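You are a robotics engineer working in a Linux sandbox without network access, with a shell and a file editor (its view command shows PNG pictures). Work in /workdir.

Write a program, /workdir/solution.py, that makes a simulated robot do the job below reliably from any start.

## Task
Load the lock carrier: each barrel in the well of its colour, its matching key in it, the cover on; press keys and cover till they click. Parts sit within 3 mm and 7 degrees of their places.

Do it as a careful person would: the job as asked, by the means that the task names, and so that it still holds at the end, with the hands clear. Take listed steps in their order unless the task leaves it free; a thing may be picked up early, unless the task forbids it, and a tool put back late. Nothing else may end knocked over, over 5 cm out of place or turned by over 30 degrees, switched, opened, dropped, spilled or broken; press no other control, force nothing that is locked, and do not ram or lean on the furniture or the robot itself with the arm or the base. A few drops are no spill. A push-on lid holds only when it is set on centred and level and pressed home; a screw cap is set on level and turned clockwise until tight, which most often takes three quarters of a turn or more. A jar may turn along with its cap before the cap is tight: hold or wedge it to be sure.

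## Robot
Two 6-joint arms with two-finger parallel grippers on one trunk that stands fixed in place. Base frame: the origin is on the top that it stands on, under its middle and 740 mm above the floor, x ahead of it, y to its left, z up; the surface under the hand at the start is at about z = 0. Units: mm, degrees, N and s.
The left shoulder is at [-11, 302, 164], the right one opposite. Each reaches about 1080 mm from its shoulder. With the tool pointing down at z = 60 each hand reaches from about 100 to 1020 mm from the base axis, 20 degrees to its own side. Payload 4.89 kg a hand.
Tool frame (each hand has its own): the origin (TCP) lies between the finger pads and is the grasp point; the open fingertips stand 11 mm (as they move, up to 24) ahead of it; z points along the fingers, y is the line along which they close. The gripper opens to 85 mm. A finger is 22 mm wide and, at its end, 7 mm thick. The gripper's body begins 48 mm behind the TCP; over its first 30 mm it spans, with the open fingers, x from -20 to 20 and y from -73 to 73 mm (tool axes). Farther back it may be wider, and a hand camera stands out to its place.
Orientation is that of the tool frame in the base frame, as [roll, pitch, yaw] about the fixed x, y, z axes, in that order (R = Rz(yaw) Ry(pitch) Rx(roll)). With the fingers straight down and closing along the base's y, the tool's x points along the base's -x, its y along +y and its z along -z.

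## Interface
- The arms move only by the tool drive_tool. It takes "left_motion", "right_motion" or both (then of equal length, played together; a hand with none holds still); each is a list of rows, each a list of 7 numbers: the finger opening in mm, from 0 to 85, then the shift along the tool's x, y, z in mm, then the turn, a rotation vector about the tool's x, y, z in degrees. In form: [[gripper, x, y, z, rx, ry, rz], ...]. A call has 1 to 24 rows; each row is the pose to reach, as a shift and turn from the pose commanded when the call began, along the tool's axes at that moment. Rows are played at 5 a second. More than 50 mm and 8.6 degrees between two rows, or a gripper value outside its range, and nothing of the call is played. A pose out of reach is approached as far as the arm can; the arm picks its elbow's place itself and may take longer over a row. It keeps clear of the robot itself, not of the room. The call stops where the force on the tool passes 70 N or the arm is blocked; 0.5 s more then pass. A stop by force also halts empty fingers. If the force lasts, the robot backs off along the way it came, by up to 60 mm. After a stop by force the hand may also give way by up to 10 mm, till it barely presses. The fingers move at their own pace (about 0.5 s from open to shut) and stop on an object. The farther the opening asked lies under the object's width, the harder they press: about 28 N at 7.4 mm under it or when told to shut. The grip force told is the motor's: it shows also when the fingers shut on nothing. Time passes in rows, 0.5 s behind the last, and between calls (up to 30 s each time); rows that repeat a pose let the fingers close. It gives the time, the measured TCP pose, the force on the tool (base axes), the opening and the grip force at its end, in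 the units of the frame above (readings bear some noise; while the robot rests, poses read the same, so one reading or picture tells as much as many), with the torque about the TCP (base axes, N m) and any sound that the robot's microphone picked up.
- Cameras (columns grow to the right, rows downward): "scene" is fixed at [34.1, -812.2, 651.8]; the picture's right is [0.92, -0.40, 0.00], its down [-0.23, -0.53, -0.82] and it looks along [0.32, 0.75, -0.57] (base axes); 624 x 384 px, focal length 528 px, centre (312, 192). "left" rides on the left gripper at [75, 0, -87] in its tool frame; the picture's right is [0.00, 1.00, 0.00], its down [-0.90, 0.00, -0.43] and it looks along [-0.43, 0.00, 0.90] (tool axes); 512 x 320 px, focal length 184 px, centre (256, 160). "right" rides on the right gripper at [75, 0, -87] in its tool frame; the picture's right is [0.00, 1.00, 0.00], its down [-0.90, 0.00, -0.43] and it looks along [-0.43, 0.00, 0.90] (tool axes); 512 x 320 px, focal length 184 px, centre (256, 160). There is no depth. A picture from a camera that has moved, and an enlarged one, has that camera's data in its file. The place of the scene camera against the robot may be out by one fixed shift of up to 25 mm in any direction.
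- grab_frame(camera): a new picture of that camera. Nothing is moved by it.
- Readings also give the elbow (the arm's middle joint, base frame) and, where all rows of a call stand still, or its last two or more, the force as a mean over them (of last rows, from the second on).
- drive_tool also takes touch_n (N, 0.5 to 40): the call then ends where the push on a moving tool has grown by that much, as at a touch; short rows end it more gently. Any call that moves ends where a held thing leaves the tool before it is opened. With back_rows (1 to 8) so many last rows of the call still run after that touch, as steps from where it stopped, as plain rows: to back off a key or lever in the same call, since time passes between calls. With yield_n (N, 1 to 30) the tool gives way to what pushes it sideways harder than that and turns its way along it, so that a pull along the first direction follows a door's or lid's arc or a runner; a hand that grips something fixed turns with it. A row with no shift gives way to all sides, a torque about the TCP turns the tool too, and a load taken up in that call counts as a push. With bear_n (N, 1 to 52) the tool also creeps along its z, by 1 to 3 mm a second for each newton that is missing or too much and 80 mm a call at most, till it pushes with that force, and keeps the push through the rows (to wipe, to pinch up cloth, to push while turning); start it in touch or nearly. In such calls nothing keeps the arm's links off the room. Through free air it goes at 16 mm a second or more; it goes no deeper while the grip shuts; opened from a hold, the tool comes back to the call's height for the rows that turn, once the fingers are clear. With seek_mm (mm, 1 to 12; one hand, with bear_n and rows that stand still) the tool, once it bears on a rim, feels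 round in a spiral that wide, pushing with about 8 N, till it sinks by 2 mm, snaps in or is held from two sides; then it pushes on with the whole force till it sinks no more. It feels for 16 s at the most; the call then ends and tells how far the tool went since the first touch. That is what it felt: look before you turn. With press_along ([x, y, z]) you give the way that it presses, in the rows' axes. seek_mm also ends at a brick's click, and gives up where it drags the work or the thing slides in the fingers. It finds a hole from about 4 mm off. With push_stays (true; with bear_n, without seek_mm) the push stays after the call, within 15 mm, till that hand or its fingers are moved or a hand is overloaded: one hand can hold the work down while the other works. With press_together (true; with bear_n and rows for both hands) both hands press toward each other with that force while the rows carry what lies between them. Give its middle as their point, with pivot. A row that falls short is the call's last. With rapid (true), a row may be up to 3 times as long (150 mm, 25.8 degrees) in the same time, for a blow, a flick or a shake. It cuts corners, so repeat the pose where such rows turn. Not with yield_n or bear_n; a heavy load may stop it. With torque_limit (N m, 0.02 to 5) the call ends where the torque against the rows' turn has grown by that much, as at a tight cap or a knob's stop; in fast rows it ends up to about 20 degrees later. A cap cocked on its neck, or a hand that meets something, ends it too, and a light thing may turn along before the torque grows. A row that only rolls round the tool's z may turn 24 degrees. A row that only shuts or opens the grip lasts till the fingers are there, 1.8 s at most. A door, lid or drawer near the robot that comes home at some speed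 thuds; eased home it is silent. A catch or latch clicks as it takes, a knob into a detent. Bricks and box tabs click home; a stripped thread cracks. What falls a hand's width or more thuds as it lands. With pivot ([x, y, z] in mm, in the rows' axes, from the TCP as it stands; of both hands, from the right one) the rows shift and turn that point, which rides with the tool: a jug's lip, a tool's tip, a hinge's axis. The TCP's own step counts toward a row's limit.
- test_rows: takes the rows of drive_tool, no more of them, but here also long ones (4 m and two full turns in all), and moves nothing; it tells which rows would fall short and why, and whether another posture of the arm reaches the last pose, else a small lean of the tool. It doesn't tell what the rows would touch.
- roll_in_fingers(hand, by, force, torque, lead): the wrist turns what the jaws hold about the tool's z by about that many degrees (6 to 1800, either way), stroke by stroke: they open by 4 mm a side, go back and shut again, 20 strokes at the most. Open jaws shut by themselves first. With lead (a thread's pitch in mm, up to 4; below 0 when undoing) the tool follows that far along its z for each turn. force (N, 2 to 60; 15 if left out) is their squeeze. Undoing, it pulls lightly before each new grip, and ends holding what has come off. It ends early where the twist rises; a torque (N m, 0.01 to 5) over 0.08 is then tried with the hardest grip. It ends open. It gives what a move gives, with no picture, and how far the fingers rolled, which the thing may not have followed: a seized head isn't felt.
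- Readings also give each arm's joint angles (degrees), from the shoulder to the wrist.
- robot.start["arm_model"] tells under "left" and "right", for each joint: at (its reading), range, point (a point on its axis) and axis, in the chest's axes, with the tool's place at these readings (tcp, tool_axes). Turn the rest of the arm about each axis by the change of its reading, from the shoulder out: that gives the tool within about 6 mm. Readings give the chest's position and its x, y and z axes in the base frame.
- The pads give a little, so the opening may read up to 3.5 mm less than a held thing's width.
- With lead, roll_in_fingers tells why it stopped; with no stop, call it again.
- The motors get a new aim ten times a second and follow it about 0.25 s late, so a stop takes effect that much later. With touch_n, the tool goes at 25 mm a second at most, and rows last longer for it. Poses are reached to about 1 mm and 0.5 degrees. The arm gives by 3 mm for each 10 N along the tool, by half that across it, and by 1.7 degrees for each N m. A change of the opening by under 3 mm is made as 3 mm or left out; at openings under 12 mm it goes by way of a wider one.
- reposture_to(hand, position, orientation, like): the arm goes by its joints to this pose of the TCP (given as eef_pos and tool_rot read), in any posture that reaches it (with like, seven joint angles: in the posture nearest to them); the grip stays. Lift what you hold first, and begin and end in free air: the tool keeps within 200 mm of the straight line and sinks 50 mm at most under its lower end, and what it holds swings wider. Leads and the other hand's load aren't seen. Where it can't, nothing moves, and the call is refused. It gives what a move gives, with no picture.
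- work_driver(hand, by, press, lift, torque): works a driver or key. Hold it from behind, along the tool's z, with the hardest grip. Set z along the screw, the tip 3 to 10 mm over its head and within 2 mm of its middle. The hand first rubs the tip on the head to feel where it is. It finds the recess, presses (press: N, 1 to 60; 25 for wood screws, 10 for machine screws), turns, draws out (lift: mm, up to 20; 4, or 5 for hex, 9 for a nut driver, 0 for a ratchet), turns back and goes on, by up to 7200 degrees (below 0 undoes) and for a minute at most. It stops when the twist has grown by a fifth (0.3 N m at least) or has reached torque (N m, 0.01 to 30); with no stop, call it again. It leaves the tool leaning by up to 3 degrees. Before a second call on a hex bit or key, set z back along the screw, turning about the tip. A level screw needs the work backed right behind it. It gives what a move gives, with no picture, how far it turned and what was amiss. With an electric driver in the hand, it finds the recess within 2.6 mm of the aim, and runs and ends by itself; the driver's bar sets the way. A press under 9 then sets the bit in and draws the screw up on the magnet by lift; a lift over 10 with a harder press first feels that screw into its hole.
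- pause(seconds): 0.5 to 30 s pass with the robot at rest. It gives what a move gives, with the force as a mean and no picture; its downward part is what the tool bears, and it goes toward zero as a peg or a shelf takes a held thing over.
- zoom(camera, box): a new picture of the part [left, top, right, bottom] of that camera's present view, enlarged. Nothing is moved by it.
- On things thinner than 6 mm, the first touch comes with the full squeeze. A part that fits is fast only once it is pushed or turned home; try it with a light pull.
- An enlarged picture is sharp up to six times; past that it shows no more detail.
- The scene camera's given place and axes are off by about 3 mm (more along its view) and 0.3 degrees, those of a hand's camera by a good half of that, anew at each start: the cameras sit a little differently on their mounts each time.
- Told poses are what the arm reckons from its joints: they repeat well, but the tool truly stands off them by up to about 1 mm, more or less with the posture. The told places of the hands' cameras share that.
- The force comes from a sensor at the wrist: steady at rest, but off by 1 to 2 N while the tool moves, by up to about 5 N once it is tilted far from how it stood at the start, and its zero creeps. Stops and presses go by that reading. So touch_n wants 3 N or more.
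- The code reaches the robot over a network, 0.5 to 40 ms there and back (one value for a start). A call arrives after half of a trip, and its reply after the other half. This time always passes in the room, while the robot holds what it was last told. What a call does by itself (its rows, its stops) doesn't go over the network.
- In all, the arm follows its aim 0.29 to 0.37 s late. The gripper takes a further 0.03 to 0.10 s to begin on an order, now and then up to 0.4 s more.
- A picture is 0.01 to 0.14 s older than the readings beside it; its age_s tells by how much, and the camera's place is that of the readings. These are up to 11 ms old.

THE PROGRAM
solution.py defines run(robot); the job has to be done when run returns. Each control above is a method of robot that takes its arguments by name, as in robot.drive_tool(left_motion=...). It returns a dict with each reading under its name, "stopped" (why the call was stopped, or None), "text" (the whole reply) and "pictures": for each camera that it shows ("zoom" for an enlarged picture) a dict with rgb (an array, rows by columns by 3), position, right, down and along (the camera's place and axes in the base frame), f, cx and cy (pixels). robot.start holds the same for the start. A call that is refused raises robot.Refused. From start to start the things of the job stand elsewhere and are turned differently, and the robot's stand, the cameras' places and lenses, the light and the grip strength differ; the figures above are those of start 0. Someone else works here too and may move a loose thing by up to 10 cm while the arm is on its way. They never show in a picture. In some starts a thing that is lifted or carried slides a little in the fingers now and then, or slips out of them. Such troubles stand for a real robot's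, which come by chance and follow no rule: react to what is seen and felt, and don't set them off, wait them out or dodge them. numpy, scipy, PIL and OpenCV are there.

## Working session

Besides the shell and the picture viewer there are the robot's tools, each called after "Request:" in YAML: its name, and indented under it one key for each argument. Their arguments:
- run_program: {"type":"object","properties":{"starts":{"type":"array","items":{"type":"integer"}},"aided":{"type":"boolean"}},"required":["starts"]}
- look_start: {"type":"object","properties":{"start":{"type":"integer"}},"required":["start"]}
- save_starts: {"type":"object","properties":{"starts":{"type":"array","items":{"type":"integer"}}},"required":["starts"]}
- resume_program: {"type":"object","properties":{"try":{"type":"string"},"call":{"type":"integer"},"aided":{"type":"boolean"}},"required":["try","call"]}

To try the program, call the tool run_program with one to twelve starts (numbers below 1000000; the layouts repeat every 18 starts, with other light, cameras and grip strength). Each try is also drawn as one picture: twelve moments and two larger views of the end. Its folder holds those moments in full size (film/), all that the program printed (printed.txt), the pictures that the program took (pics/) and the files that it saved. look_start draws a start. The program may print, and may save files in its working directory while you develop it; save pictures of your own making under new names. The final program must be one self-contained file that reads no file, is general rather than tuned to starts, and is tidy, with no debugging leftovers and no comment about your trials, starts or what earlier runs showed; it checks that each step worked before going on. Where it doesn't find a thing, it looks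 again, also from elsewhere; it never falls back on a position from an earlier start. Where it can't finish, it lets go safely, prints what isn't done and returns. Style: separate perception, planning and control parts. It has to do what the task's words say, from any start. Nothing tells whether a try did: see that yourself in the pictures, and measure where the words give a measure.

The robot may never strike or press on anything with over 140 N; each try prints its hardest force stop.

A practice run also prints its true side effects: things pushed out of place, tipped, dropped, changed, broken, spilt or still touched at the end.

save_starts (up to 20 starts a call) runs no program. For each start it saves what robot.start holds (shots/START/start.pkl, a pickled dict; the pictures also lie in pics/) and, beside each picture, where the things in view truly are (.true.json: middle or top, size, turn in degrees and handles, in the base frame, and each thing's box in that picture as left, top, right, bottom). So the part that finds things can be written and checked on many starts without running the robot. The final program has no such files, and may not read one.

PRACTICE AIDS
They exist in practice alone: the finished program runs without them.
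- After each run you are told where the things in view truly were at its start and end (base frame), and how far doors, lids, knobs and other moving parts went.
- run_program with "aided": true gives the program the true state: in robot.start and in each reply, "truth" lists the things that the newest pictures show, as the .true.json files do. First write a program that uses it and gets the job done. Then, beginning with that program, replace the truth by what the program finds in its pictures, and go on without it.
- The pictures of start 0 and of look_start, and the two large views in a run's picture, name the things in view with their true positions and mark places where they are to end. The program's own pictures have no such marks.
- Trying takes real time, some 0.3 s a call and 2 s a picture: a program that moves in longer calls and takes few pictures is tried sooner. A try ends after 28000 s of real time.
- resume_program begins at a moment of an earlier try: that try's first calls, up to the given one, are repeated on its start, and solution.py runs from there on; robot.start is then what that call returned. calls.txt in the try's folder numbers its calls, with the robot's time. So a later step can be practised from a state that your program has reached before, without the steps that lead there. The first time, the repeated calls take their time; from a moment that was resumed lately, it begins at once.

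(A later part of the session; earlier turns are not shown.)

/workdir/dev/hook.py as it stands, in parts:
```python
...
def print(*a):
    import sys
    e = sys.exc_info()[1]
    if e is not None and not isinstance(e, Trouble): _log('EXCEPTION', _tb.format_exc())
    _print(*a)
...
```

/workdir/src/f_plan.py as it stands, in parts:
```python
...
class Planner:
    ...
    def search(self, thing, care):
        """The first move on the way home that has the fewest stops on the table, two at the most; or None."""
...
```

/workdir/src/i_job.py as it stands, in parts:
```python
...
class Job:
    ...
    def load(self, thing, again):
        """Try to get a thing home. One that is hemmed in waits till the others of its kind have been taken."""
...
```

Request:
run_program:
  starts: [191,183,196,181,185,186,192,193,195,180,190,182]
  aided: true

```text
start 191: the program ran to its end; ended at 7 s after 4 calls; force stops 0; side effects: none; picture: runs/028_start191/film.png
truly, at the start (base frame, mm): lock carrier middle [272.0, -95.0, 17.0], turned -29.0 degrees; red lock barrel middle [198.0, 158.0, 30.0], turned -159.0 degrees; blue lock barrel middle [282.0, 37.0, 21.0], turned -118.0 degrees; green lock barrel middle [154.0, 172.0, 30.0], turned -81.0 degrees; yellow lock barrel middle [363.0, 42.0, 21.0], turned -85.0 degrees; purple lock barrel middle [185.0, 109.0, 30.0], turned -98.0 degrees; white lock barrel middle [369.0, 206.0, 30.0], turned -38.0 degrees; green door key middle [219.0, -327.0, 32.0], turned -79.0 degrees; clear carrier cover middle [168.0, 276.0, 37.0], turned -176.0 degrees; staple strip middle [780.0, 150.0, 240.0], turned 90.0 degrees; heavy stapler lever middle [761.0, 150.0, 370.0], turned to -0.0 degrees (shut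 0.0, open 72.0); staple strip middle [790.0, 49.0, 148.0], turned 90.0 degrees; staple strip middle [790.0, 29.0, 148.0], turned 90.0 degrees; heavy stapler middle [880.0, 150.0, 190.0], turned 90.0 degrees; lock carrier leaflet middle [557.0, -92.0, 133.0], turned -87.0 degrees; binding comb middle [759.0, -150.0, 150.0], turned 90.0 degrees
truly, at the end (base frame, mm): lock carrier middle [272.0, -95.0, 17.0], turned -29.0 degrees; red lock barrel middle [198.0, 158.0, 30.0], turned -159.0 degrees; blue lock barrel middle [282.0, 37.0, 21.0], turned -118.0 degrees; green lock barrel middle [154.0, 172.0, 30.0], turned -81.0 degrees; yellow lock barrel middle [363.0, 42.0, 21.0], turned -85.0 degrees; purple lock barrel middle [185.0, 109.0, 30.0], turned -98.0 degrees; white lock barrel middle [369.0, 206.0, 30.0], turned -38.0 degrees; green door key middle [219.0, -327.0, 32.0], turned -79.0 degrees; clear carrier cover middle [168.0, 276.0, 37.0], turned -176.0 degrees; staple strip middle [780.0, 150.0, 240.0], turned 90.0 degrees; staple strip middle [790.0, 49.0, 148.0], turned 90.0 degrees; staple strip middle [790.0, 29.0, 148.0], turned 90.0 degrees; heavy stapler middle [880.0, 150.0, 190.0], turned 90.0 degrees; seal press lever middle [765.0, 370.0, 335.0], turned to -0.0 degrees (shut 0.0, open 72.0); lock carrier leaflet middle [557.0, -92.0, 133.0], turned -87.0 degrees; binding comb middle [759.0, -150.0, 150.0], turned 90.0 degrees
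truly, parts that move: heavy stapler lever turns from 0 (shut) to 72 (open) degrees: -0 at the start, -0 to -0 on the way, -0 at the end; seal press lever turns from 0 (shut) to 72 (open) degrees: -0 at the start, -0 to -0 on the way, -0 at the end
Giving up: the carrier is nowhere to be seen
Not done: red barrel, blue barrel, green barrel, yellow barrel, purple barrel, white barrel, red key, blue key, green key, yellow key, purple key, white key, cover
calls 4 cpu 1

start 183: the program ran to its end; ended at 752 s after 527 calls; force stops 0; side effects: none; picture: runs/028_start183/film.png
truly, at the start (base frame, mm): lock carrier middle [233.0, -111.0, 17.0], turned -81.0 degrees; red lock barrel middle [406.0, -3.0, 21.0], turned 11.0 degrees; blue lock barrel middle [377.0, 134.0, 30.0], turned 109.0 degrees; green lock barrel middle [412.0, 66.0, 30.0], turned -56.0 degrees; yellow lock barrel middle [254.0, 136.0, 30.0], turned 16.0 degrees; purple lock barrel middle [309.0, 115.0, 30.0], turned 142.0 degrees; white lock barrel middle [333.0, 3.0, 21.0], turned -48.0 degrees; red door key middle [339.0, -305.0, 32.0], turned -79.0 degrees; blue door key middle [284.0, -316.0, 32.0], turned -79.0 degrees; green door key middle [237.0, -370.0, 32.0], turned -79.0 degrees; yellow door key middle [347.0, -349.0, 32.0], turned -79.0 degrees; purple door key middle [229.0, -327.0, 32.0], turned -79.0 degrees; white door key middle [292.0, -359.0, 32.0], turned -79.0 degrees; clear carrier cover middle [193.0, 215.0, 37.0], turned -14.0 degrees; lock carrier leaflet middle [591.0, -87.0, 133.0], turned -87.0 degrees; barrel board middle [296.0, 139.0, 5.0], turned -90.0 degrees
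truly, at the end (base frame, mm): lock carrier middle [233.0, -111.0, 17.0], turned -81.0 degrees; red lock barrel middle [218.0, -23.0, 37.0], turned -81.0 degrees; blue lock barrel middle [224.0, -58.0, 37.0], turned -80.0 degrees; green lock barrel middle [230.0, -94.0, 37.0], turned -81.0 degrees; yellow lock barrel middle [235.0, -130.0, 37.0], turned -81.0 degrees; purple lock barrel middle [242.0, -165.0, 37.0], turned -81.0 degrees; white lock barrel middle [247.0, -201.0, 37.0], turned -81.0 degrees; red door key middle [226.0, -22.0, 59.0], turned -81.0 degrees; blue door key middle [232.0, -57.0, 59.0], turned -81.0 degrees; green door key middle [238.0, -93.0, 59.0], turned -81.0 degrees; yellow door key middle [243.0, -128.0, 59.0], turned -81.0 degrees; purple door key middle [249.0, -164.0, 59.0], turned -81.0 degrees; white door key middle [255.0, -199.0, 59.0], turned -81.0 degrees; clear carrier cover middle [233.0, -111.0, 63.0], turned 100.0 degrees
blue key: the left arm stopped in row 5 (left hand): the held thing left the tool; the commanded pose is now the measured one
white key: no hand can take it where it is
white key: it is no longer where it was
The carrier is loaded.
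calls 527 cpu 188

start 196: the program ran to its end; ended at 851 s after 537 calls; force stops 0; side effects: none; picture: runs/028_start196/film.png
truly, at the start (base frame, mm): lock carrier middle [246.0, -102.0, 17.0], turned 136.0 degrees; red lock barrel middle [294.0, 110.0, 30.0], turned -100.0 degrees; blue lock barrel middle [386.0, 17.0, 7.0], turned -40.0 degrees; green lock barrel middle [394.0, 82.0, 30.0], turned -63.0 degrees; yellow lock barrel middle [272.0, 153.0, 30.0], turned 87.0 degrees; purple lock barrel middle [174.0, 142.0, 7.0], turned -90.0 degrees; white lock barrel middle [221.0, 75.0, 30.0], turned -147.0 degrees; red door key middle [333.0, -291.0, 32.0], turned -64.0 degrees; blue door key middle [282.0, -315.0, 32.0], turned -64.0 degrees; yellow door key middle [352.0, -331.0, 32.0], turned -64.0 degrees; white door key middle [301.0, -355.0, 32.0], turned -64.0 degrees; clear carrier cover middle [304.0, 216.0, 37.0], turned 6.0 degrees; lock carrier leaflet middle [576.0, -196.0, 133.0], turned -90.0 degrees; barrel board middle [320.0, 140.0, 5.0], turned -90.0 degrees; key board middle [292.0, -335.0, 15.0], turned -64.0 degrees; staple strip middle [830.0, 100.0, 240.0], turned 90.0 degrees
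truly, at the end (base frame, mm): lock carrier middle [246.0, -100.0, 17.0], turned 137.0 degrees; red lock barrel middle [312.0, -162.0, 37.0], turned 137.0 degrees; blue lock barrel middle [286.0, -137.0, 37.0], turned 137.0 degrees; green lock barrel middle [259.0, -112.0, 37.0], turned 138.0 degrees; yellow lock barrel middle [233.0, -88.0, 37.0], turned 137.0 degrees; purple lock barrel middle [207.0, -63.0, 37.0], turned 136.0 degrees; white lock barrel middle [180.0, -39.0, 37.0], turned 137.0 degrees; blue door key middle [280.0, -143.0, 59.0], turned -43.0 degrees; green door key middle [254.0, -118.0, 59.0], turned -43.0 degrees; yellow door key middle [228.0, -94.0, 59.0], turned -43.0 degrees; purple door key middle [201.0, -69.0, 59.0], turned -43.0 degrees; white door key middle [175.0, -45.0, 59.0], turned -43.0 degrees; clear carrier cover middle [246.0, -100.0, 63.0], turned -43.0 degrees
truly, parts that move: heavy stapler lever turns from 0 (shut) to 72 (open) degrees: -0 at the start, -0 to -0 on the way, -0 at the end; comb binder lever turns from 0 (shut) to 72 (open) degrees: -0 at the start, -0 to -0 on the way, -0 at the end
purple barrel: the left arm finds no way
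purple barrel: the left arm stopped in row 4 (left hand): the held thing left the tool; the commanded pose is now the measured one
The carrier is loaded.
calls 537 cpu 219

start 181: the program ran to its end; ended at 619 s after 430 calls; force stops 0; side effects: none; picture: runs/028_start181/film.png
truly, at the start (base frame, mm): lock carrier middle [171.0, -115.0, 17.0], turned 1.0 degrees; red lock barrel middle [290.0, 44.0, 21.0], turned 33.0 degrees; blue lock barrel middle [138.0, 185.0, 30.0], turned -91.0 degrees; green lock barrel middle [193.0, 192.0, 30.0], turned -64.0 degrees; yellow lock barrel middle [347.0, 51.0, 21.0], turned -63.0 degrees; purple lock barrel middle [308.0, 159.0, 30.0], turned -81.0 degrees; white lock barrel middle [362.0, 147.0, 30.0], turned 15.0 degrees; red door key middle [275.0, -229.0, 32.0], turned -71.0 degrees; blue door key middle [222.0, -247.0, 32.0], turned -71.0 degrees; green door key middle [183.0, -307.0, 32.0], turned -71.0 degrees; yellow door key middle [289.0, -270.0, 32.0], turned -71.0 degrees; purple door key middle [169.0, -265.0, 32.0], turned -71.0 degrees; white door key middle [236.0, -288.0, 32.0], turned -71.0 degrees; clear carrier cover middle [318.0, 297.0, 37.0], turned 27.0 degrees; staple strip middle [790.0, 49.0, 148.0], turned 90.0 degrees; staple strip middle [790.0, 29.0, 148.0], turned 90.0 degrees
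truly, at the end (base frame, mm): lock carrier middle [171.0, -115.0, 17.0], turned 1.0 degrees; red lock barrel middle [81.0, -117.0, 37.0], turned 1.0 degrees; blue lock barrel middle [117.0, -117.0, 37.0], turned 0.0 degrees; green lock barrel middle [153.0, -116.0, 37.0], turned 1.0 degrees; yellow lock barrel middle [189.0, -115.0, 37.0], turned 1.0 degrees; purple lock barrel middle [225.0, -115.0, 37.0], turned 2.0 degrees; white lock barrel middle [261.0, -114.0, 37.0], turned 0.0 degrees; red door key middle [81.0, -109.0, 60.0], turned 1.0 degrees; blue door key middle [116.0, -109.0, 59.0], turned 1.0 degrees; green door key middle [153.0, -108.0, 59.0], turned 1.0 degrees; yellow door key middle [189.0, -107.0, 59.0], turned 1.0 degrees; purple door key middle [225.0, -107.0, 59.0], turned 1.0 degrees; white door key middle [261.0, -106.0, 59.0], turned 1.0 degrees; clear carrier cover middle [171.0, -115.0, 63.0], turned 1.0 degrees
The carrier is loaded.
calls 430 cpu 149

start 185: the program ran to its end; ended at 723 s after 468 calls; force stops 0; side effects: none; picture: runs/028_start185/film.png
truly, at the start (base frame, mm): lock carrier middle [276.0, 36.0, 17.0], turned -164.0 degrees; red lock barrel middle [322.0, 222.0, 30.0], turned 136.0 degrees; blue lock barrel middle [265.0, 114.0, 7.0], turned 11.0 degrees; green lock barrel middle [162.0, 229.0, 30.0], turned 99.0 degrees; yellow lock barrel middle [229.0, 225.0, 30.0], turned 58.0 degrees; purple lock barrel middle [122.0, 158.0, 7.0], turned -101.0 degrees; white lock barrel middle [380.0, 211.0, 30.0], turned 158.0 degrees; red door key middle [308.0, -235.0, 32.0], turned -88.0 degrees; blue door key middle [252.0, -237.0, 32.0], turned -88.0 degrees; green door key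 middle [198.0, -283.0, 32.0], turned -88.0 degrees; yellow door key middle [310.0, -279.0, 32.0], turned -88.0 degrees; purple door key middle [196.0, -239.0, 32.0], turned -88.0 degrees; white door key middle [254.0, -281.0, 32.0], turned -88.0 degrees; clear carrier cover middle [382.0, 311.0, 37.0], turned 169.0 degrees; lock carrier leaflet middle [557.0, -33.0, 133.0], turned -92.0 degrees; binding comb middle [759.0, -100.0, 150.0], turned 90.0 degrees
truly, at the end (base frame, mm): lock carrier middle [276.0, 36.0, 17.0], turned -164.0 degrees; red lock barrel middle [363.0, 60.0, 37.0], turned -165.0 degrees; blue lock barrel middle [329.0, 50.0, 37.0], turned -164.0 degrees; green lock barrel middle [294.0, 41.0, 37.0], turned -163.0 degrees; yellow lock barrel middle [259.0, 31.0, 37.0], turned -165.0 degrees; purple lock barrel middle [225.0, 21.0, 37.0], turned -165.0 degrees; white lock barrel middle [190.0, 12.0, 37.0], turned -165.0 degrees; red door key middle [365.0, 52.0, 59.0], turned 15.0 degrees; blue door key middle [331.0, 43.0, 59.0], turned 15.0 degrees; green door key middle [296.0, 33.0, 59.0], turned 15.0 degrees; yellow door key middle [261.0, 24.0, 59.0], turned 16.0 degrees; purple door key middle [227.0, 14.0, 59.0], turned 15.0 degrees; white door key middle [192.0, 5.0, 59.0], turned -164.0 degrees; clear carrier cover middle [276.0, 36.0, 63.0], turned 15.0 degrees
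The carrier is loaded.
calls 468 cpu 188

start 186: the program ran to its end; ended at 718 s after 479 calls; force stops 0; side effects: none; picture: runs/028_start186/film.png
truly, at the start (base frame, mm): lock carrier middle [258.0, -127.0, 17.0], turned -170.0 degrees; red lock barrel middle [169.0, 103.0, 7.0], turned -60.0 degrees; blue lock barrel middle [437.0, 94.0, 30.0], turned -130.0 degrees; green lock barrel middle [395.0, 138.0, 30.0], turned 113.0 degrees; purple lock barrel middle [381.0, -7.0, 21.0], turned -145.0 degrees; red door key middle [349.0, -321.0, 32.0], turned -90.0 degrees; blue door key middle [293.0, -321.0, 32.0], turned -90.0 degrees; green door key middle [237.0, -365.0, 32.0], turned -90.0 degrees; yellow door key middle [349.0, -365.0, 32.0], turned -90.0 degrees; purple door key middle [237.0, -321.0, 32.0], turned -90.0 degrees; white door key middle [293.0, -365.0, 32.0], turned -90.0 degrees; clear carrier cover middle [264.0, 226.0, 37.0], turned 16.0 degrees; lock carrier leaflet middle [613.0, -68.0, 133.0], turned -90.0 degrees; comb binder lever middle [820.0, -630.0, 382.0], turned to -0.0 degrees (shut 0.0, open 72.0); comb binder middle [939.0, -630.0, 201.0], turned 90.0 degrees; barrel board middle [320.0, 140.0, 5.0], turned -90.0 degrees
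truly, at the end (base frame, mm): lock carrier middle [258.0, -127.0, 17.0], turned -170.0 degrees; red lock barrel middle [347.0, -112.0, 37.0], turned -170.0 degrees; blue lock barrel middle [311.0, -118.0, 37.0], turned -170.0 degrees; green lock barrel middle [276.0, -124.0, 37.0], turned -170.0 degrees; yellow lock barrel middle [241.0, -130.0, 37.0], turned -171.0 degrees; purple lock barrel middle [205.0, -137.0, 37.0], turned -170.0 degrees; white lock barrel middle [169.0, -142.0, 37.0], turned -171.0 degrees; red door key middle [349.0, -120.0, 59.0], turned 9.0 degrees; blue door key middle [313.0, -126.0, 59.0], turned 10.0 degrees; green door key middle [277.0, -132.0, 59.0], turned 9.0 degrees; yellow door key middle [242.0, -138.0, 59.0], turned -171.0 degrees; purple door key middle [207.0, -144.0, 59.0], turned -171.0 degrees; white door key middle [170.0, -150.0, 59.0], turned -170.0 degrees; clear carrier cover middle [258.0, -127.0, 63.0], turned 10.0 degrees
truly, parts that move: comb binder lever turns from 0 (shut) to 72 (open) degrees: -0 at the start, -0 to -0 on the way, -0 at the end; comb binder closing lever turns from 0 (shut) to 60 (open) degrees: -0 at the start, -0 to -0 on the way, -0 at the end; heavy stapler lever turns from 0 (shut) to 72 (open) degrees: -0 at the start, -0 to -0 on the way, -0 at the end
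The carrier is loaded.
calls 479 cpu 181

start 192: the program ran to its end; ended at 632 s after 433 calls; force stops 0; side effects: none; picture: runs/028_start192/film.png
truly, at the start (base frame, mm): lock carrier middle [204.0, -127.0, 17.0], turned -152.0 degrees; blue lock barrel middle [198.0, 125.0, 30.0], turned 42.0 degrees; green lock barrel middle [422.0, 8.0, 21.0], turned 102.0 degrees; yellow lock barrel middle [412.0, 140.0, 30.0], turned 60.0 degrees; purple lock barrel middle [394.0, 79.0, 30.0], turned 17.0 degrees; white lock barrel middle [342.0, 17.0, 21.0], turned 91.0 degrees; red door key middle [339.0, -289.0, 32.0], turned -95.0 degrees; blue door key middle [283.0, -284.0, 32.0], turned -95.0 degrees; green door key middle [223.0, -323.0, 32.0], turned -95.0 degrees; yellow door key middle [335.0, -333.0, 32.0], turned -95.0 degrees; purple door key middle [227.0, -279.0, 32.0], turned -95.0 degrees; white door key middle [279.0, -328.0, 32.0], turned -95.0 degrees; clear carrier cover middle [290.0, 242.0, 37.0], turned 178.0 degrees; lock carrier leaflet middle [579.0, -93.0, 133.0], turned -89.0 degrees; barrel board middle [308.0, 155.0, 5.0], turned -89.0 degrees; comb binder lever middle [820.0, -630.0, 382.0], turned to -0.0 degrees (shut 0.0, open 72.0)
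truly, at the end (base frame, mm): lock carrier middle [204.0, -127.0, 17.0], turned -152.0 degrees; red lock barrel middle [284.0, -86.0, 37.0], turned -155.0 degrees; blue lock barrel middle [252.0, -102.0, 37.0], turned -154.0 degrees; green lock barrel middle [221.0, -118.0, 37.0], turned -152.0 degrees; yellow lock barrel middle [189.0, -136.0, 37.0], turned -153.0 degrees; purple lock barrel middle [157.0, -152.0, 37.0], turned -151.0 degrees; white lock barrel middle [125.0, -169.0, 37.0], turned -152.0 degrees; red door key middle [287.0, -93.0, 59.0], turned -152.0 degrees; blue door key middle [256.0, -109.0, 59.0], turned -152.0 degrees; green door key middle [224.0, -126.0, 59.0], turned -152.0 degrees; yellow door key middle [193.0, -143.0, 59.0], turned -152.0 degrees; purple door key middle [161.0, -159.0, 59.0], turned -152.0 degrees; white door key middle [129.0, -176.0, 59.0], turned -152.0 degrees; clear carrier cover middle [204.0, -127.0, 63.0], turned 28.0 degrees
truly, parts that move: comb binder lever turns from 0 (shut) to 72 (open) degrees: -0 at the start, -0 to -0 on the way, -0 at the end; heavy stapler lever turns from 0 (shut) to 72 (open) degrees: -0 at the start, -0 to -0 on the way, -0 at the end
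The carrier is loaded.
calls 433 cpu 129

start 193: the program ran to its end; ended at 591 s after 420 calls; force stops 0; side effects: none; picture: runs/028_start193/film.png
truly, at the start (base frame, mm): lock carrier middle [319.0, -83.0, 17.0], turned -8.0 degrees; red lock barrel middle [366.0, 75.0, 30.0], turned -16.0 degrees; blue lock barrel middle [304.0, 75.0, 30.0], turned 98.0 degrees; green lock barrel middle [397.0, 25.0, 21.0], turned 170.0 degrees; yellow lock barrel middle [242.0, 69.0, 30.0], turned 16.0 degrees; purple lock barrel middle [439.0, 123.0, 30.0], turned -116.0 degrees; white lock barrel middle [441.0, 67.0, 30.0], turned -14.0 degrees; red door key middle [365.0, -312.0, 32.0], turned -87.0 degrees; blue door key middle [309.0, -316.0, 32.0], turned -87.0 degrees; green door key middle [255.0, -363.0, 32.0], turned -87.0 degrees; yellow door key middle [367.0, -356.0, 32.0], turned -87.0 degrees; purple door key middle [253.0, -319.0, 32.0], turned -87.0 degrees; white door key middle [311.0, -359.0, 32.0], turned -87.0 degrees; clear carrier cover middle [302.0, 219.0, 37.0], turned -11.0 degrees; comb binder lever middle [820.0, -630.0, 382.0], turned to -0.0 degrees (shut 0.0, open 72.0); barrel board middle [326.0, 137.0, 5.0], turned -88.0 degrees
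truly, at the end (base frame, mm): lock carrier middle [319.0, -84.0, 17.0], turned -8.0 degrees; red lock barrel middle [230.0, -71.0, 37.0], turned -8.0 degrees; blue lock barrel middle [265.0, -76.0, 37.0], turned -9.0 degrees; green lock barrel middle [301.0, -81.0, 37.0], turned -8.0 degrees; yellow lock barrel middle [336.0, -86.0, 37.0], turned -9.0 degrees; purple lock barrel middle [372.0, -91.0, 37.0], turned -8.0 degrees; white lock barrel middle [408.0, -97.0, 37.0], turned -8.0 degrees; red door key middle [231.0, -63.0, 59.0], turned -8.0 degrees; blue door key middle [267.0, -68.0, 59.0], turned -8.0 degrees; green door key middle [302.0, -73.0, 59.0], turned -9.0 degrees; yellow door key middle [338.0, -78.0, 59.0], turned -8.0 degrees; purple door key middle [373.0, -83.0, 59.0], turned -8.0 degrees; white door key middle [409.0, -89.0, 59.0], turned -8.0 degrees; clear carrier cover middle [319.0, -84.0, 63.0], turned -8.0 degrees
truly, parts that move: comb binder lever turns from 0 (shut) to 72 (open) degrees: -0 at the start, -0 to -0 on the way, -0 at the end; heavy stapler lever turns from 0 (shut) to 72 (open) degrees: -0 at the start, -0 to -0 on the way, -0 at the end
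The carrier is loaded.
calls 420 cpu 129

start 195: the program ran to its end; ended at 849 s after 531 calls; force stops 0; side effects: none; picture: runs/028_start195/film.png
truly, at the start (base frame, mm): lock carrier middle [219.0, -9.0, 17.0], turned -139.0 degrees; red lock barrel middle [171.0, 184.0, 7.0], turned -90.0 degrees; blue lock barrel middle [224.0, 238.0, 30.0], turned 2.0 degrees; green lock barrel middle [436.0, 235.0, 30.0], turned 49.0 degrees; yellow lock barrel middle [347.0, 107.0, 7.0], turned 7.0 degrees; purple lock barrel middle [402.0, 81.0, 21.0], turned -98.0 degrees; white lock barrel middle [329.0, 231.0, 30.0], turned -23.0 degrees; red door key middle [321.0, -234.0, 32.0], turned -92.0 degrees; blue door key middle [265.0, -232.0, 32.0], turned -92.0 degrees; yellow door key middle [320.0, -278.0, 32.0], turned -92.0 degrees; purple door key middle [210.0, -229.0, 32.0], turned -92.0 degrees; white door key middle [264.0, -276.0, 32.0], turned -92.0 degrees; clear carrier cover middle [287.0, 332.0, 37.0], turned 0.0 degrees; lock carrier leaflet middle [573.0, -101.0, 133.0], turned -89.0 degrees; comb binder closing lever middle [920.0, -341.0, 259.0], turned to -0.0 degrees (shut 0.0, open 60.0); binding comb middle [809.0, -100.0, 150.0], turned 90.0 degrees
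truly, at the end (base frame, mm): lock carrier middle [220.0, -9.0, 17.0], turned -139.0 degrees; red lock barrel middle [288.0, 50.0, 37.0], turned -139.0 degrees; blue lock barrel middle [260.0, 26.0, 37.0], turned -139.0 degrees; green lock barrel middle [233.0, 3.0, 37.0], turned -139.0 degrees; yellow lock barrel middle [206.0, -20.0, 37.0], turned -139.0 degrees; purple lock barrel middle [179.0, -44.0, 37.0], turned -139.0 degrees; white lock barrel middle [151.0, -68.0, 37.0], turned -139.0 degrees; red door key middle [293.0, 44.0, 59.0], turned -139.0 degrees; blue door key middle [266.0, 20.0, 59.0], turned -140.0 degrees; green door key middle [238.0, -3.0, 59.0], turned -139.0 degrees; yellow door key middle [212.0, -26.0, 60.0], turned 41.0 degrees; purple door key middle [184.0, -50.0, 59.0], turned -139.0 degrees; white door key middle [157.0, -74.0, 59.0], turned 41.0 degrees; clear carrier cover middle [220.0, -9.0, 63.0], turned 40.0 degrees
truly, parts that move: comb binder closing lever turns from 0 (shut) to 60 (open) degrees: -0 at the start, -0 to -0 on the way, -0 at the end
The carrier is loaded.
calls 531 cpu 229

start 180: the program ran to its end; ended at 572 s after 414 calls; force stops 0; side effects: none; picture: runs/028_start180/film.png
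truly, at the start (base frame, mm): lock carrier middle [277.0, -73.0, 17.0], turned 134.0 degrees; red lock barrel middle [220.0, 118.0, 30.0], turned 54.0 degrees; blue lock barrel middle [216.0, 170.0, 30.0], turned 55.0 degrees; green lock barrel middle [350.0, 87.0, 30.0], turned -159.0 degrees; yellow lock barrel middle [255.0, 223.0, 30.0], turned -153.0 degrees; purple lock barrel middle [272.0, 154.0, 30.0], turned -153.0 degrees; white lock barrel middle [435.0, 149.0, 30.0], turned 45.0 degrees; red door key middle [308.0, -250.0, 32.0], turned -77.0 degrees; blue door key middle [253.0, -263.0, 32.0], turned -77.0 degrees; green door key middle [209.0, -318.0, 32.0], turned -77.0 degrees; yellow door key middle [318.0, -293.0, 32.0], turned -77.0 degrees; purple door key middle [199.0, -275.0, 32.0], turned -77.0 degrees; white door key middle [263.0, -306.0, 32.0], turned -77.0 degrees; clear carrier cover middle [422.0, 253.0, 37.0], turned 15.0 degrees; lock carrier leaflet middle [606.0, -113.0, 133.0], turned -89.0 degrees; barrel board middle [330.0, 173.0, 5.0], turned -91.0 degrees
truly, at the end (base frame, mm): lock carrier middle [277.0, -73.0, 17.0], turned 134.0 degrees; red lock barrel middle [340.0, -137.0, 37.0], turned 135.0 degrees; blue lock barrel middle [315.0, -111.0, 37.0], turned 135.0 degrees; green lock barrel middle [289.0, -85.0, 37.0], turned 134.0 degrees; yellow lock barrel middle [265.0, -60.0, 37.0], turned 134.0 degrees; purple lock barrel middle [239.0, -34.0, 37.0], turned 133.0 degrees; white lock barrel middle [214.0, -8.0, 37.0], turned 134.0 degrees; red door key middle [334.0, -143.0, 59.0], turned -46.0 degrees; blue door key middle [309.0, -117.0, 59.0], turned -45.0 degrees; green door key middle [284.0, -91.0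, 59.0], turned -46.0 degrees; yellow door key middle [259.0, -65.0, 59.0], turned -46.0 degrees; purple door key middle [233.0, -40.0, 59.0], turned -46.0 degrees; white door key middle [208.0, -14.0, 59.0], turned -46.0 degrees; clear carrier cover middle [277.0, -73.0, 63.0], turned -45.0 degrees
truly, parts that move: comb binder lever turns from 0 (shut) to 72 (open) degrees: -0 at the start, -0 to -0 on the way, -0 at the end; heavy stapler lever turns from 0 (shut) to 72 (open) degrees: -0 at the start, -0 to -0 on the way, -0 at the end
The carrier is loaded.
calls 414 cpu 128

start 190: the program ran to its end; ended at 556 s after 395 calls; force stops 0; side effects: none; picture: runs/028_start190/film.png
truly, at the start (base frame, mm): lock carrier middle [281.0, -145.0, 17.0], turned -159.0 degrees; red lock barrel middle [355.0, 80.0, 30.0], turned -94.0 degrees; blue lock barrel middle [404.0, -16.0, 21.0], turned 60.0 degrees; green lock barrel middle [256.0, 68.0, 30.0], turned 175.0 degrees; yellow lock barrel middle [426.0, 106.0, 30.0], turned 144.0 degrees; purple lock barrel middle [381.0, 160.0, 30.0], turned -43.0 degrees; white lock barrel middle [193.0, 106.0, 30.0], turned -55.0 degrees; red door key middle [308.0, -297.0, 32.0], turned -84.0 degrees; blue door key middle [253.0, -303.0, 32.0], turned -84.0 degrees; green door key middle [202.0, -353.0, 32.0], turned -84.0 degrees; yellow door key middle [313.0, -341.0, 32.0], turned -84.0 degrees; purple door key middle [197.0, -309.0, 32.0], turned -84.0 degrees; white door key middle [257.0, -347.0, 32.0], turned -84.0 degrees; clear carrier cover middle [277.0, 208.0, 56.0], turned 20.0 degrees; lock carrier leaflet middle [588.0, -63.0, 133.0], turned -90.0 degrees; barrel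 board middle [297.0, 153.0, 5.0], turned -70.0 degrees
truly, at the end (base frame, mm): lock carrier middle [281.0, -145.0, 17.0], turned -159.0 degrees; red lock barrel middle [366.0, -112.0, 37.0], turned -159.0 degrees; blue lock barrel middle [332.0, -125.0, 37.0], turned -159.0 degrees; green lock barrel middle [299.0, -138.0, 37.0], turned -159.0 degrees; yellow lock barrel middle [265.0, -151.0, 37.0], turned -159.0 degrees; purple lock barrel middle [231.0, -164.0, 37.0], turned -159.0 degrees; white lock barrel middle [198.0, -178.0, 37.0], turned -158.0 degrees; red door key middle [369.0, -119.0, 59.0], turned -159.0 degrees; blue door key middle [335.0, -133.0, 59.0], turned -158.0 degrees; green door key middle [302.0, -146.0, 59.0], turned 21.0 degrees; yellow door key middle [268.0, -159.0, 59.0], turned -159.0 degrees; clear carrier cover middle [281.0, -145.0, 63.0], turned 21.0 degrees
truly, parts that move: heavy stapler lever turns from 0 (shut) to 72 (open) degrees: -0 at the start, -0 to -0 on the way, -0 at the end
The carrier is loaded.
calls 395 cpu 116

start 182: the program ran to its end; ended at 613 s after 420 calls; force stops 0; side effects: none; picture: runs/028_start182/film.png
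truly, at the start (base frame, mm): lock carrier middle [243.0, -145.0, 17.0], turned 169.0 degrees; red lock barrel middle [348.0, 160.0, 30.0], turned 39.0 degrees; blue lock barrel middle [227.0, 159.0, 30.0], turned 109.0 degrees; green lock barrel middle [371.0, -8.0, 21.0], turned 177.0 degrees; yellow lock barrel middle [467.0, 163.0, 16.0], turned -83.0 degrees; purple lock barrel middle [221.0, 79.0, 30.0], turned 34.0 degrees; white lock barrel middle [435.0, 23.0, 21.0], turned -22.0 degrees; red door key middle [326.0, -339.0, 32.0], turned -89.0 degrees; blue door key middle [270.0, -340.0, 32.0], turned -89.0 degrees; green door key middle [215.0, -385.0, 32.0], turned -89.0 degrees; yellow door key middle [327.0, -383.0, 32.0], turned -89.0 degrees; white door key middle [271.0, -384.0, 32.0], turned -89.0 degrees; clear carrier cover middle [310.0, 227.0, 56.0], turned 5.0 degrees; lock carrier leaflet middle [587.0, -93.0, 133.0], turned -95.0 degrees; barrel board middle [316.0, 169.0, 5.0], turned -85.0 degrees; heavy stapler lever middle [811.0, 100.0, 370.0], turned to -0.0 degrees (shut 0.0, open 72.0)
truly, at the end (base frame, mm): lock carrier middle [243.0, -145.0, 17.0], turned 169.0 degrees; red lock barrel middle [331.0, -162.0, 37.0], turned 168.0 degrees; blue lock barrel middle [296.0, -155.0, 37.0], turned 169.0 degrees; green lock barrel middle [261.0, -148.0, 37.0], turned 169.0 degrees; yellow lock barrel middle [225.0, -142.0, 37.0], turned 168.0 degrees; purple lock barrel middle [190.0, -135.0, 37.0], turned 169.0 degrees; white lock barrel middle [154.0, -128.0, 37.0], turned 170.0 degrees; red door key middle [330.0, -170.0, 59.0], turned -11.0 degrees; blue door key middle [295.0, -162.0, 59.0], turned -11.0 degrees; green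 door key middle [260.0, -156.0, 59.0], turned -11.0 degrees; yellow door key middle [224.0, -150.0, 59.0], turned -11.0 degrees; purple door key middle [189.0, -142.0, 59.0], turned -11.0 degrees; white door key middle [153.0, -136.0, 59.0], turned -11.0 degrees; clear carrier cover middle [243.0, -145.0, 63.0], turned -10.0 degrees
truly, parts that move: heavy stapler lever turns from 0 (shut) to 72 (open) degrees: -0 at the start, -0 to -0 on the way, -0 at the end
The carrier is loaded.
calls 420 cpu 139
```

```bash
cd /workdir && cut -c1-220 runs/028_start191/log.txt | head -40; cat runs/028_start191/calls.txt; grep -c LEANT runs/028*/log.txt
```

```text
[4 t7] TROUBLE the left arm finds no way
[4 t7] TROUBLE the left arm finds no way
[4 t7] TROUBLE the left arm finds no way
[4 t7] TROUBLE the left arm finds no way
[4 t7] TROUBLE the left arm finds no way
[4 t7] TROUBLE the left arm finds no way
[4 t7] TROUBLE the left arm finds no way
[4 t7] TROUBLE the left arm finds no way
[4 t7] TROUBLE the left arm finds no way
[4 t7] TROUBLE the left arm finds no way
[4 t7] TROUBLE the left arm finds no way
[4 t7] TROUBLE the left arm finds no way
[4 t7] TROUBLE the left arm finds no way
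[4 t7] TROUBLE the left arm finds no way
[4 t7] TROUBLE the left arm finds no way
[4 t7] TROUBLE the left arm finds no way
[4 t7] TROUBLE the left arm finds no way
[4 t7] TROUBLE the left arm finds no way
[4 t7] TROUBLE the left arm finds no way
[4 t7] TROUBLE the left arm finds no way
[4 t7] TROUBLE the left arm finds no way
[4 t7] TROUBLE the left arm finds no way
[4 t7] TROUBLE the left arm finds no way
[4 t7] TROUBLE the left arm finds no way
[4 t7] TROUBLE the left arm finds no way
[4 t7] TROUBLE the left arm finds no way
[4 t7] TROUBLE the left arm finds no way
[4 t7] TROUBLE the left arm finds no way
[4 t7] TROUBLE the left arm finds no way
[4 t7] TROUBLE the left arm finds no way
[4 t7] TROUBLE the left arm finds no way
[4 t7] TROUBLE the left arm finds no way
[4 t7] TROUBLE the left arm finds no way
[4 t7] TROUBLE the left arm finds no way
[4 t7] TROUBLE the left arm finds no way
[4 t7] TROUBLE the left arm finds no way
[4 t7] TROUBLE the left arm finds no way
[4 t7] TROUBLE the left arm finds no way
[4 t7] TROUBLE the left arm finds no way
[4 t7] TROUBLE the left arm finds no way
1 1.5 s drive_tool
2 2.8 s drive_tool
3 2.8 s test_rows
4 7.3 s drive_tool
runs/028_start180/log.txt:0
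runs/028_start181/log.txt:0
runs/028_start182/log.txt:0
runs/028_start183/log.txt:0
runs/028_start185/log.txt:0
runs/028_start186/log.txt:0
runs/028_start190/log.txt:0
runs/028_start191/log.txt:0
runs/028_start192/log.txt:0
runs/028_start193/log.txt:0
runs/028_start195/log.txt:0
runs/028_start196/log.txt:0
```

View /workdir/runs/028_start191/film.png

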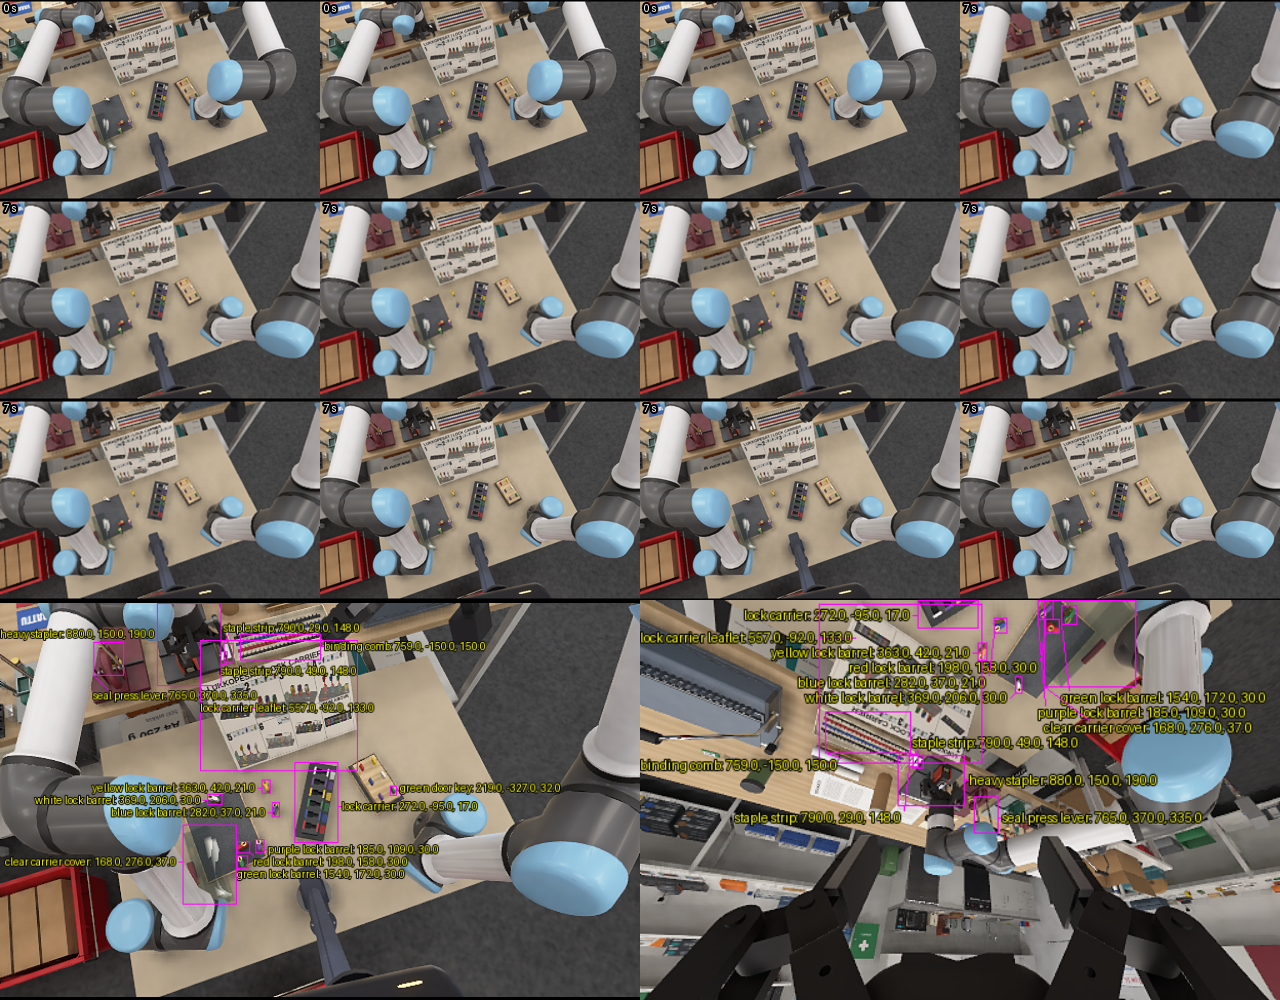

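Request:
save_starts:
  starts: [191,200,201,202,203,204,205,206,207,208,209,210,211,212,213,214,215,216,217,218]

```text
shots/191: start.pkl, pics/000_scene.true.json, pics/000_right.true.json, pics/000_left.true.json
shots/200: start.pkl, pics/000_scene.true.json, pics/000_right.true.json, pics/000_left.true.json
shots/201: start.pkl, pics/000_scene.true.json, pics/000_right.true.json, pics/000_left.true.json
shots/202: start.pkl, pics/000_scene.true.json, pics/000_right.true.json, pics/000_left.true.json
shots/203: start.pkl, pics/000_scene.true.json, pics/000_right.true.json, pics/000_left.true.json
shots/204: start.pkl, pics/000_scene.true.json, pics/000_right.true.json, pics/000_left.true.json
shots/205: start.pkl, pics/000_scene.true.json, pics/000_right.true.json, pics/000_left.true.json
shots/206: start.pkl, pics/000_scene.true.json, pics/000_right.true.json, pics/000_left.true.json
shots/207: start.pkl, pics/000_scene.true.json, pics/000_right.true.json, pics/000_left.true.json
shots/208: start.pkl, pics/000_scene.true.json, pics/000_right.true.json, pics/000_left.true.json
shots/209: start.pkl, pics/000_scene.true.json, pics/000_right.true.json, pics/000_left.true.json
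shots/210: start.pkl, pics/000_scene.true.json, pics/000_right.true.json, pics/000_left.true.json
shots/211: start.pkl, pics/000_scene.true.json, pics/000_right.true.json, pics/000_left.true.json
shots/212: start.pkl, pics/000_scene.true.json, pics/000_right.true.json, pics/000_left.true.json
shots/213: start.pkl, pics/000_scene.true.json, pics/000_right.true.json, pics/000_left.true.json
shots/214: start.pkl, pics/000_scene.true.json, pics/000_right.true.json, pics/000_left.true.json
shots/215: start.pkl, pics/000_scene.true.json, pics/000_right.true.json, pics/000_left.true.json
shots/216: start.pkl, pics/000_scene.true.json, pics/000_right.true.json, pics/000_left.true.json
shots/217: start.pkl, pics/000_scene.true.json, pics/000_right.true.json, pics/000_left.true.json
shots/218: start.pkl, pics/000_scene.true.json, pics/000_right.true.json, pics/000_left.true.json
```

```bash
cd /workdir && python - <<'E'
import json,glob,re,numpy as np
for f in sorted(glob.glob('runs/*/pics/000_left.json'),key=lambda f:int(re.search(r'start(\d+)',f).group(1))):
    s=int(re.search(r'start(\d+)',f).group(1)); l=json.load(open(f)); r=json.load(open(f.replace('left','right')))
    print(s,s%18,np.round(l['position']).astype(int),np.round(r['position']).astype(int),np.round(l['along'],1),np.round(r['along'],1))
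E
```

```text
0 0 [400  16 379] [ 420 -465  384] [ 0.4  0.  -0.9] [ 0.4  0.  -0.9]
0 0 [400  16 379] [ 420 -465  384] [ 0.4  0.  -0.9] [ 0.4  0.  -0.9]
0 0 [400  16 379] [ 420 -465  384] [ 0.4  0.  -0.9] [ 0.4  0.  -0.9]
0 0 [400  16 379] [ 420 -465  384] [ 0.4  0.  -0.9] [ 0.4  0.  -0.9]
0 0 [400  16 379] [ 420 -465  384] [ 0.4  0.  -0.9] [ 0.4  0.  -0.9]
0 0 [400  16 379] [ 420 -465  384] [ 0.4  0.  -0.9] [ 0.4  0.  -0.9]
0 0 [400  16 379] [ 420 -465  384] [ 0.4  0.  -0.9] [ 0.4  0.  -0.9]
0 0 [400  16 379] [ 420 -465  384] [ 0.4  0.  -0.9] [ 0.4  0.  -0.9]
0 0 [400  16 379] [ 420 -465  384] [ 0.4  0.  -0.9] [ 0.4  0.  -0.9]
1 1 [486  -1 400] [ 457 -516  333] [ 0.4  0.  -0.9] [ 0.4 -0.  -0.9]
1 1 [486  -1 400] [ 457 -516  333] [ 0.4  0.  -0.9] [ 0.4 -0.  -0.9]
2 2 [485 -35 391] [ 412 -507  392] [ 0.4  0.  -0.9] [ 0.4  0.  -0.9]
2 2 [485 -35 391] [ 412 -507  392] [ 0.4  0.  -0.9] [ 0.4  0.  -0.9]
2 2 [485 -35 391] [ 412 -507  392] [ 0.4  0.  -0.9] [ 0.4  0.  -0.9]
3 3 [399 -15 353] [ 401 -633  431] [ 0.4 -0.  -0.9] [ 0.4 -0.  -0.9]
4 4 [399 -30 350] [ 482 -507  406] [ 0.4  0.  -0.9] [ 0.4  0.  -0.9]
5 5 [443 214 372] [ 477 -283  438] [ 0.4 -0.  -0.9] [ 0.4 -0.  -0.9]
10 10 [311 -44 438] [ 222 -770  441] [ 0.4  0.  -0.9] [ 0.4  0.  -0.9]
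10 10 [311 -44 438] [ 222 -770  441] [ 0.4  0.  -0.9] [ 0.4  0.  -0.9]
11 11 [483  52 425] [ 405 -380  410] [ 0.4 -0.  -0.9] [ 0.4 -0.  -0.9]
19 1 [485   3 420] [ 443 -445  427] [ 0.4 -0.  -0.9] [ 0.4 -0.  -0.9]
20 2 [484 -36 410] [ 334 -443  433] [ 0.4  0.  -0.9] [ 0.4 -0.  -0.9]
22 4 [485  36 430] [ 406 -539  366] [ 0.4  0.  -0.9] [ 0.4  0.  -0.9]
25 7 [400 -12 381] [ 342 -585  387] [ 0.4 -0.  -0.9] [ 0.4 -0.  -0.9]
28 10 [394 -75 353] [ 240 -788  383] [ 0.4  0.  -0.9] [ 0.4  0.  -0.9]
32 14 [485  -8 402] [ 242 -755  338] [ 0.4 -0.  -0.9] [ 0.4  0.  -0.9]
33 15 [523 257 413] [ 534 -368  384] [ 0.4  0.  -0.9] [ 0.4 -0.  -0.9]
35 17 [486  -5 397] [ 304 -480  368] [ 0.4 -0.  -0.9] [ 0.4  0.  -0.9]
36 0 [483  46 336] [ 520 -543  380] [ 0.4 -0.  -0.9] [ 0.4  0.  -0.9]
36 0 [483  46 336] [ 520 -543  380] [ 0.4 -0.  -0.9] [ 0.4  0.  -0.9]
37 1 [486  23 407] [ 456 -407  398] [ 0.4 -0.  -0.9] [ 0.4 -0.  -0.9]
38 2 [392 -86 356] [ 208 -760  399] [ 0.4  0.  -0.9] [ 0.4  0.  -0.9]
41 5 [465 150 335] [ 506 -295  433] [ 0.4 -0.  -0.9] [ 0.4 -0.  -0.9]
43 7 [397 -50 358] [ 396 -498  393] [ 0.4  0.  -0.9] [ 0.4  0.  -0.9]
47 11 [565  96 357] [ 447 -418  380] [ 0.4 -0.  -0.9] [ 0.4  0.  -0.9]
50 14 [526 -21 369] [ 260 -769  372] [ 0.4  0.  -0.9] [ 0.4 -0.  -0.9]
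52 16 [399 -29 368] [ 248 -760  334] [ 0.4  0.  -0.9] [ 0.4  0.  -0.9]
53 17 [486 -22 408] [ 388 -456  354] [ 0.4  0.  -0.9] [ 0.4  0.  -0.9]
101 11 [473 118 365] [ 476 -492  378] [ 0.4  0.  -0.9] [ 0.4  0.  -0.9]
102 12 [485 -35 402] [ 300 -491  364] [ 0.4 -0.  -0.9] [ 0.4  0.  -0.9]
103 13 [313 -14 439] [ 408 -385  337] [ 0.4  0.  -0.9] [ 0.4 -0.  -0.9]
104 14 [309 -53 436] [ 250 -761  423] [ 0.4 -0.  -0.9] [ 0.4  0.  -0.9]
105 15 [438 227 336] [ 434 -317  402] [ 0.4 -0.  -0.9] [ 0.4 -0.  -0.9]
109 1 [481  74 435] [ 425 -483  379] [ 0.4 -0.  -0.9] [ 0.4  0.  -0.9]
110 2 [486  -6 430] [ 343 -462  358] [ 0.4 -0.  -0.9] [ 0.4 -0.  -0.9]
111 3 [485 -20 404] [ 451 -579  410] [ 0.4 -0.  -0.9] [ 0.4 -0.  -0.9]
114 6 [553 -23 340] [ 372 -524  406] [ 0.4  0.  -0.9] [ 0.4  0.  -0.9]
115 7 [398 -45 349] [ 402 -550  434] [ 0.4 -0.  -0.9] [ 0.4 -0.  -0.9]
116 8 [466 149 402] [ 488 -319  357] [ 0.4  0.  -0.9] [ 0.4  0.  -0.9]
117 9 [400  -8 336] [ 484 -558  433] [ 0.4 -0.  -0.9] [ 0.4 -0.  -0.9]
129 3 [400  -6 362] [ 372 -454  368] [ 0.4 -0.  -0.9] [ 0.4 -0.  -0.9]
133 7 [483 -57 398] [ 466 -558  397] [ 0.4  0.  -0.9] [ 0.4  0.  -0.9]
134 8 [452 191 384] [ 480 -244  373] [ 0.4 -0.  -0.9] [ 0.4  0.  -0.9]
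135 9 [398 -36 335] [ 360 -450  405] [ 0.4  0.  -0.9] [ 0.4 -0.  -0.9]
137 11 [476 108 396] [ 508 -560  338] [ 0.4 -0.  -0.9] [ 0.4  0.  -0.9]
140 14 [485 -27 390] [ 382 -457  378] [ 0.4 -0.  -0.9] [ 0.4 -0.  -0.9]
142 16 [486 -29 418] [ 300 -471  365] [ 0.4 -0.  -0.9] [ 0.4  0.  -0.9]
143 17 [485 -24 423] [ 251 -773  392] [ 0.4  0.  -0.9] [ 0.4  0.  -0.9]
144 0 [478  92 404] [ 473 -379  364] [ 0.4  0.  -0.9] [ 0.4 -0.  -0.9]
146 2 [486 -36 416] [ 242 -790  397] [ 0.4 -0.  -0.9] [ 0.4 -0.  -0.9]
148 4 [485  28 389] [ 410 -469  347] [ 0.4 -0.  -0.9] [ 0.4 -0.  -0.9]
155 11 [483  62 409] [ 501 -407  412] [ 0.4  0.  -0.9] [ 0.4 -0.  -0.9]
166 4 [399  -8 376] [ 426 -432  430] [ 0.4 -0.  -0.9] [ 0.4 -0.  -0.9]
173 11 [399  30 380] [ 418 -382  365] [ 0.4 -0.  -0.9] [ 0.4 -0.  -0.9]
180 0 [399  12 363] [ 404 -475  390] [ 0.4  0.  -0.9] [ 0.4  0.  -0.9]
181 1 [550  79 338] [ 422 -428  384] [ 0.4 -0.  -0.9] [ 0.4  0.  -0.9]
182 2 [398 -43 354] [ 221 -770  369] [ 0.4  0.  -0.9] [ 0.4  0.  -0.9]
183 3 [397 -42 359] [ 369 -434  421] [ 0.4  0.  -0.9] [ 0.4  0.  -0.9]
185 5 [445 210 380] [ 429 -246  355] [ 0.4 -0.  -0.9] [ 0.4 -0.  -0.9]
186 6 [398 -34 367] [ 497 -549  370] [ 0.4  0.  -0.9] [ 0.4  0.  -0.9]
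190 10 [309 -57 443] [ 226 -773  369] [ 0.4  0.  -0.9] [ 0.4 -0.  -0.9]
191 11 [567  89 334] [ 464 -433  375] [ 0.4  0.  -0.9] [ 0.4 -0.  -0.9]
192 12 [398 -42 350] [ 409 -494  392] [ 0.4 -0.  -0.9] [ 0.4 -0.  -0.9]
193 13 [313 -12 428] [ 446 -516  382] [ 0.4 -0.  -0.9] [ 0.4  0.  -0.9]
195 15 [457 176 393] [ 542 -275  426] [ 0.4 -0.  -0.9] [ 0.4 -0.  -0.9]
196 16 [396 -62 336] [ 354 -570  350] [ 0.4  0.  -0.9] [ 0.4 -0.  -0.9]
```

Request:
save_starts:
  starts: [219,220,221,222,223,224,225,226,227,228,229,230,231,232,233,234,235,236,237,238]

```text
shots/219: start.pkl, pics/000_scene.true.json, pics/000_right.true.json, pics/000_left.true.json
shots/220: start.pkl, pics/000_scene.true.json, pics/000_right.true.json, pics/000_left.true.json
shots/221: start.pkl, pics/000_scene.true.json, pics/000_right.true.json, pics/000_left.true.json
shots/222: start.pkl, pics/000_scene.true.json, pics/000_right.true.json, pics/000_left.true.json
shots/223: start.pkl, pics/000_scene.true.json, pics/000_right.true.json, pics/000_left.true.json
shots/224: start.pkl, pics/000_scene.true.json, pics/000_right.true.json, pics/000_left.true.json
shots/225: start.pkl, pics/000_scene.true.json, pics/000_right.true.json, pics/000_left.true.json
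shots/226: start.pkl, pics/000_scene.true.json, pics/000_right.true.json, pics/000_left.true.json
shots/227: start.pkl, pics/000_scene.true.json, pics/000_right.true.json, pics/000_left.true.json
shots/228: start.pkl, pics/000_scene.true.json, pics/000_right.true.json, pics/000_left.true.json
shots/229: start.pkl, pics/000_scene.true.json, pics/000_right.true.json, pics/000_left.true.json
shots/230: start.pkl, pics/000_scene.true.json, pics/000_right.true.json, pics/000_left.true.json
shots/231: start.pkl, pics/000_scene.true.json, pics/000_right.true.json, pics/000_left.true.json
shots/232: start.pkl, pics/000_scene.true.json, pics/000_right.true.json, pics/000_left.true.json
shots/233: start.pkl, pics/000_scene.true.json, pics/000_right.true.json, pics/000_left.true.json
shots/234: start.pkl, pics/000_scene.true.json, pics/000_right.true.json, pics/000_left.true.json
shots/235: start.pkl, pics/000_scene.true.json, pics/000_right.true.json, pics/000_left.true.json
shots/236: start.pkl, pics/000_scene.true.json, pics/000_right.true.json, pics/000_left.true.json
shots/237: start.pkl, pics/000_scene.true.json, pics/000_right.true.json, pics/000_left.true.json
shots/238: start.pkl, pics/000_scene.true.json, pics/000_right.true.json, pics/000_left.true.json
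```

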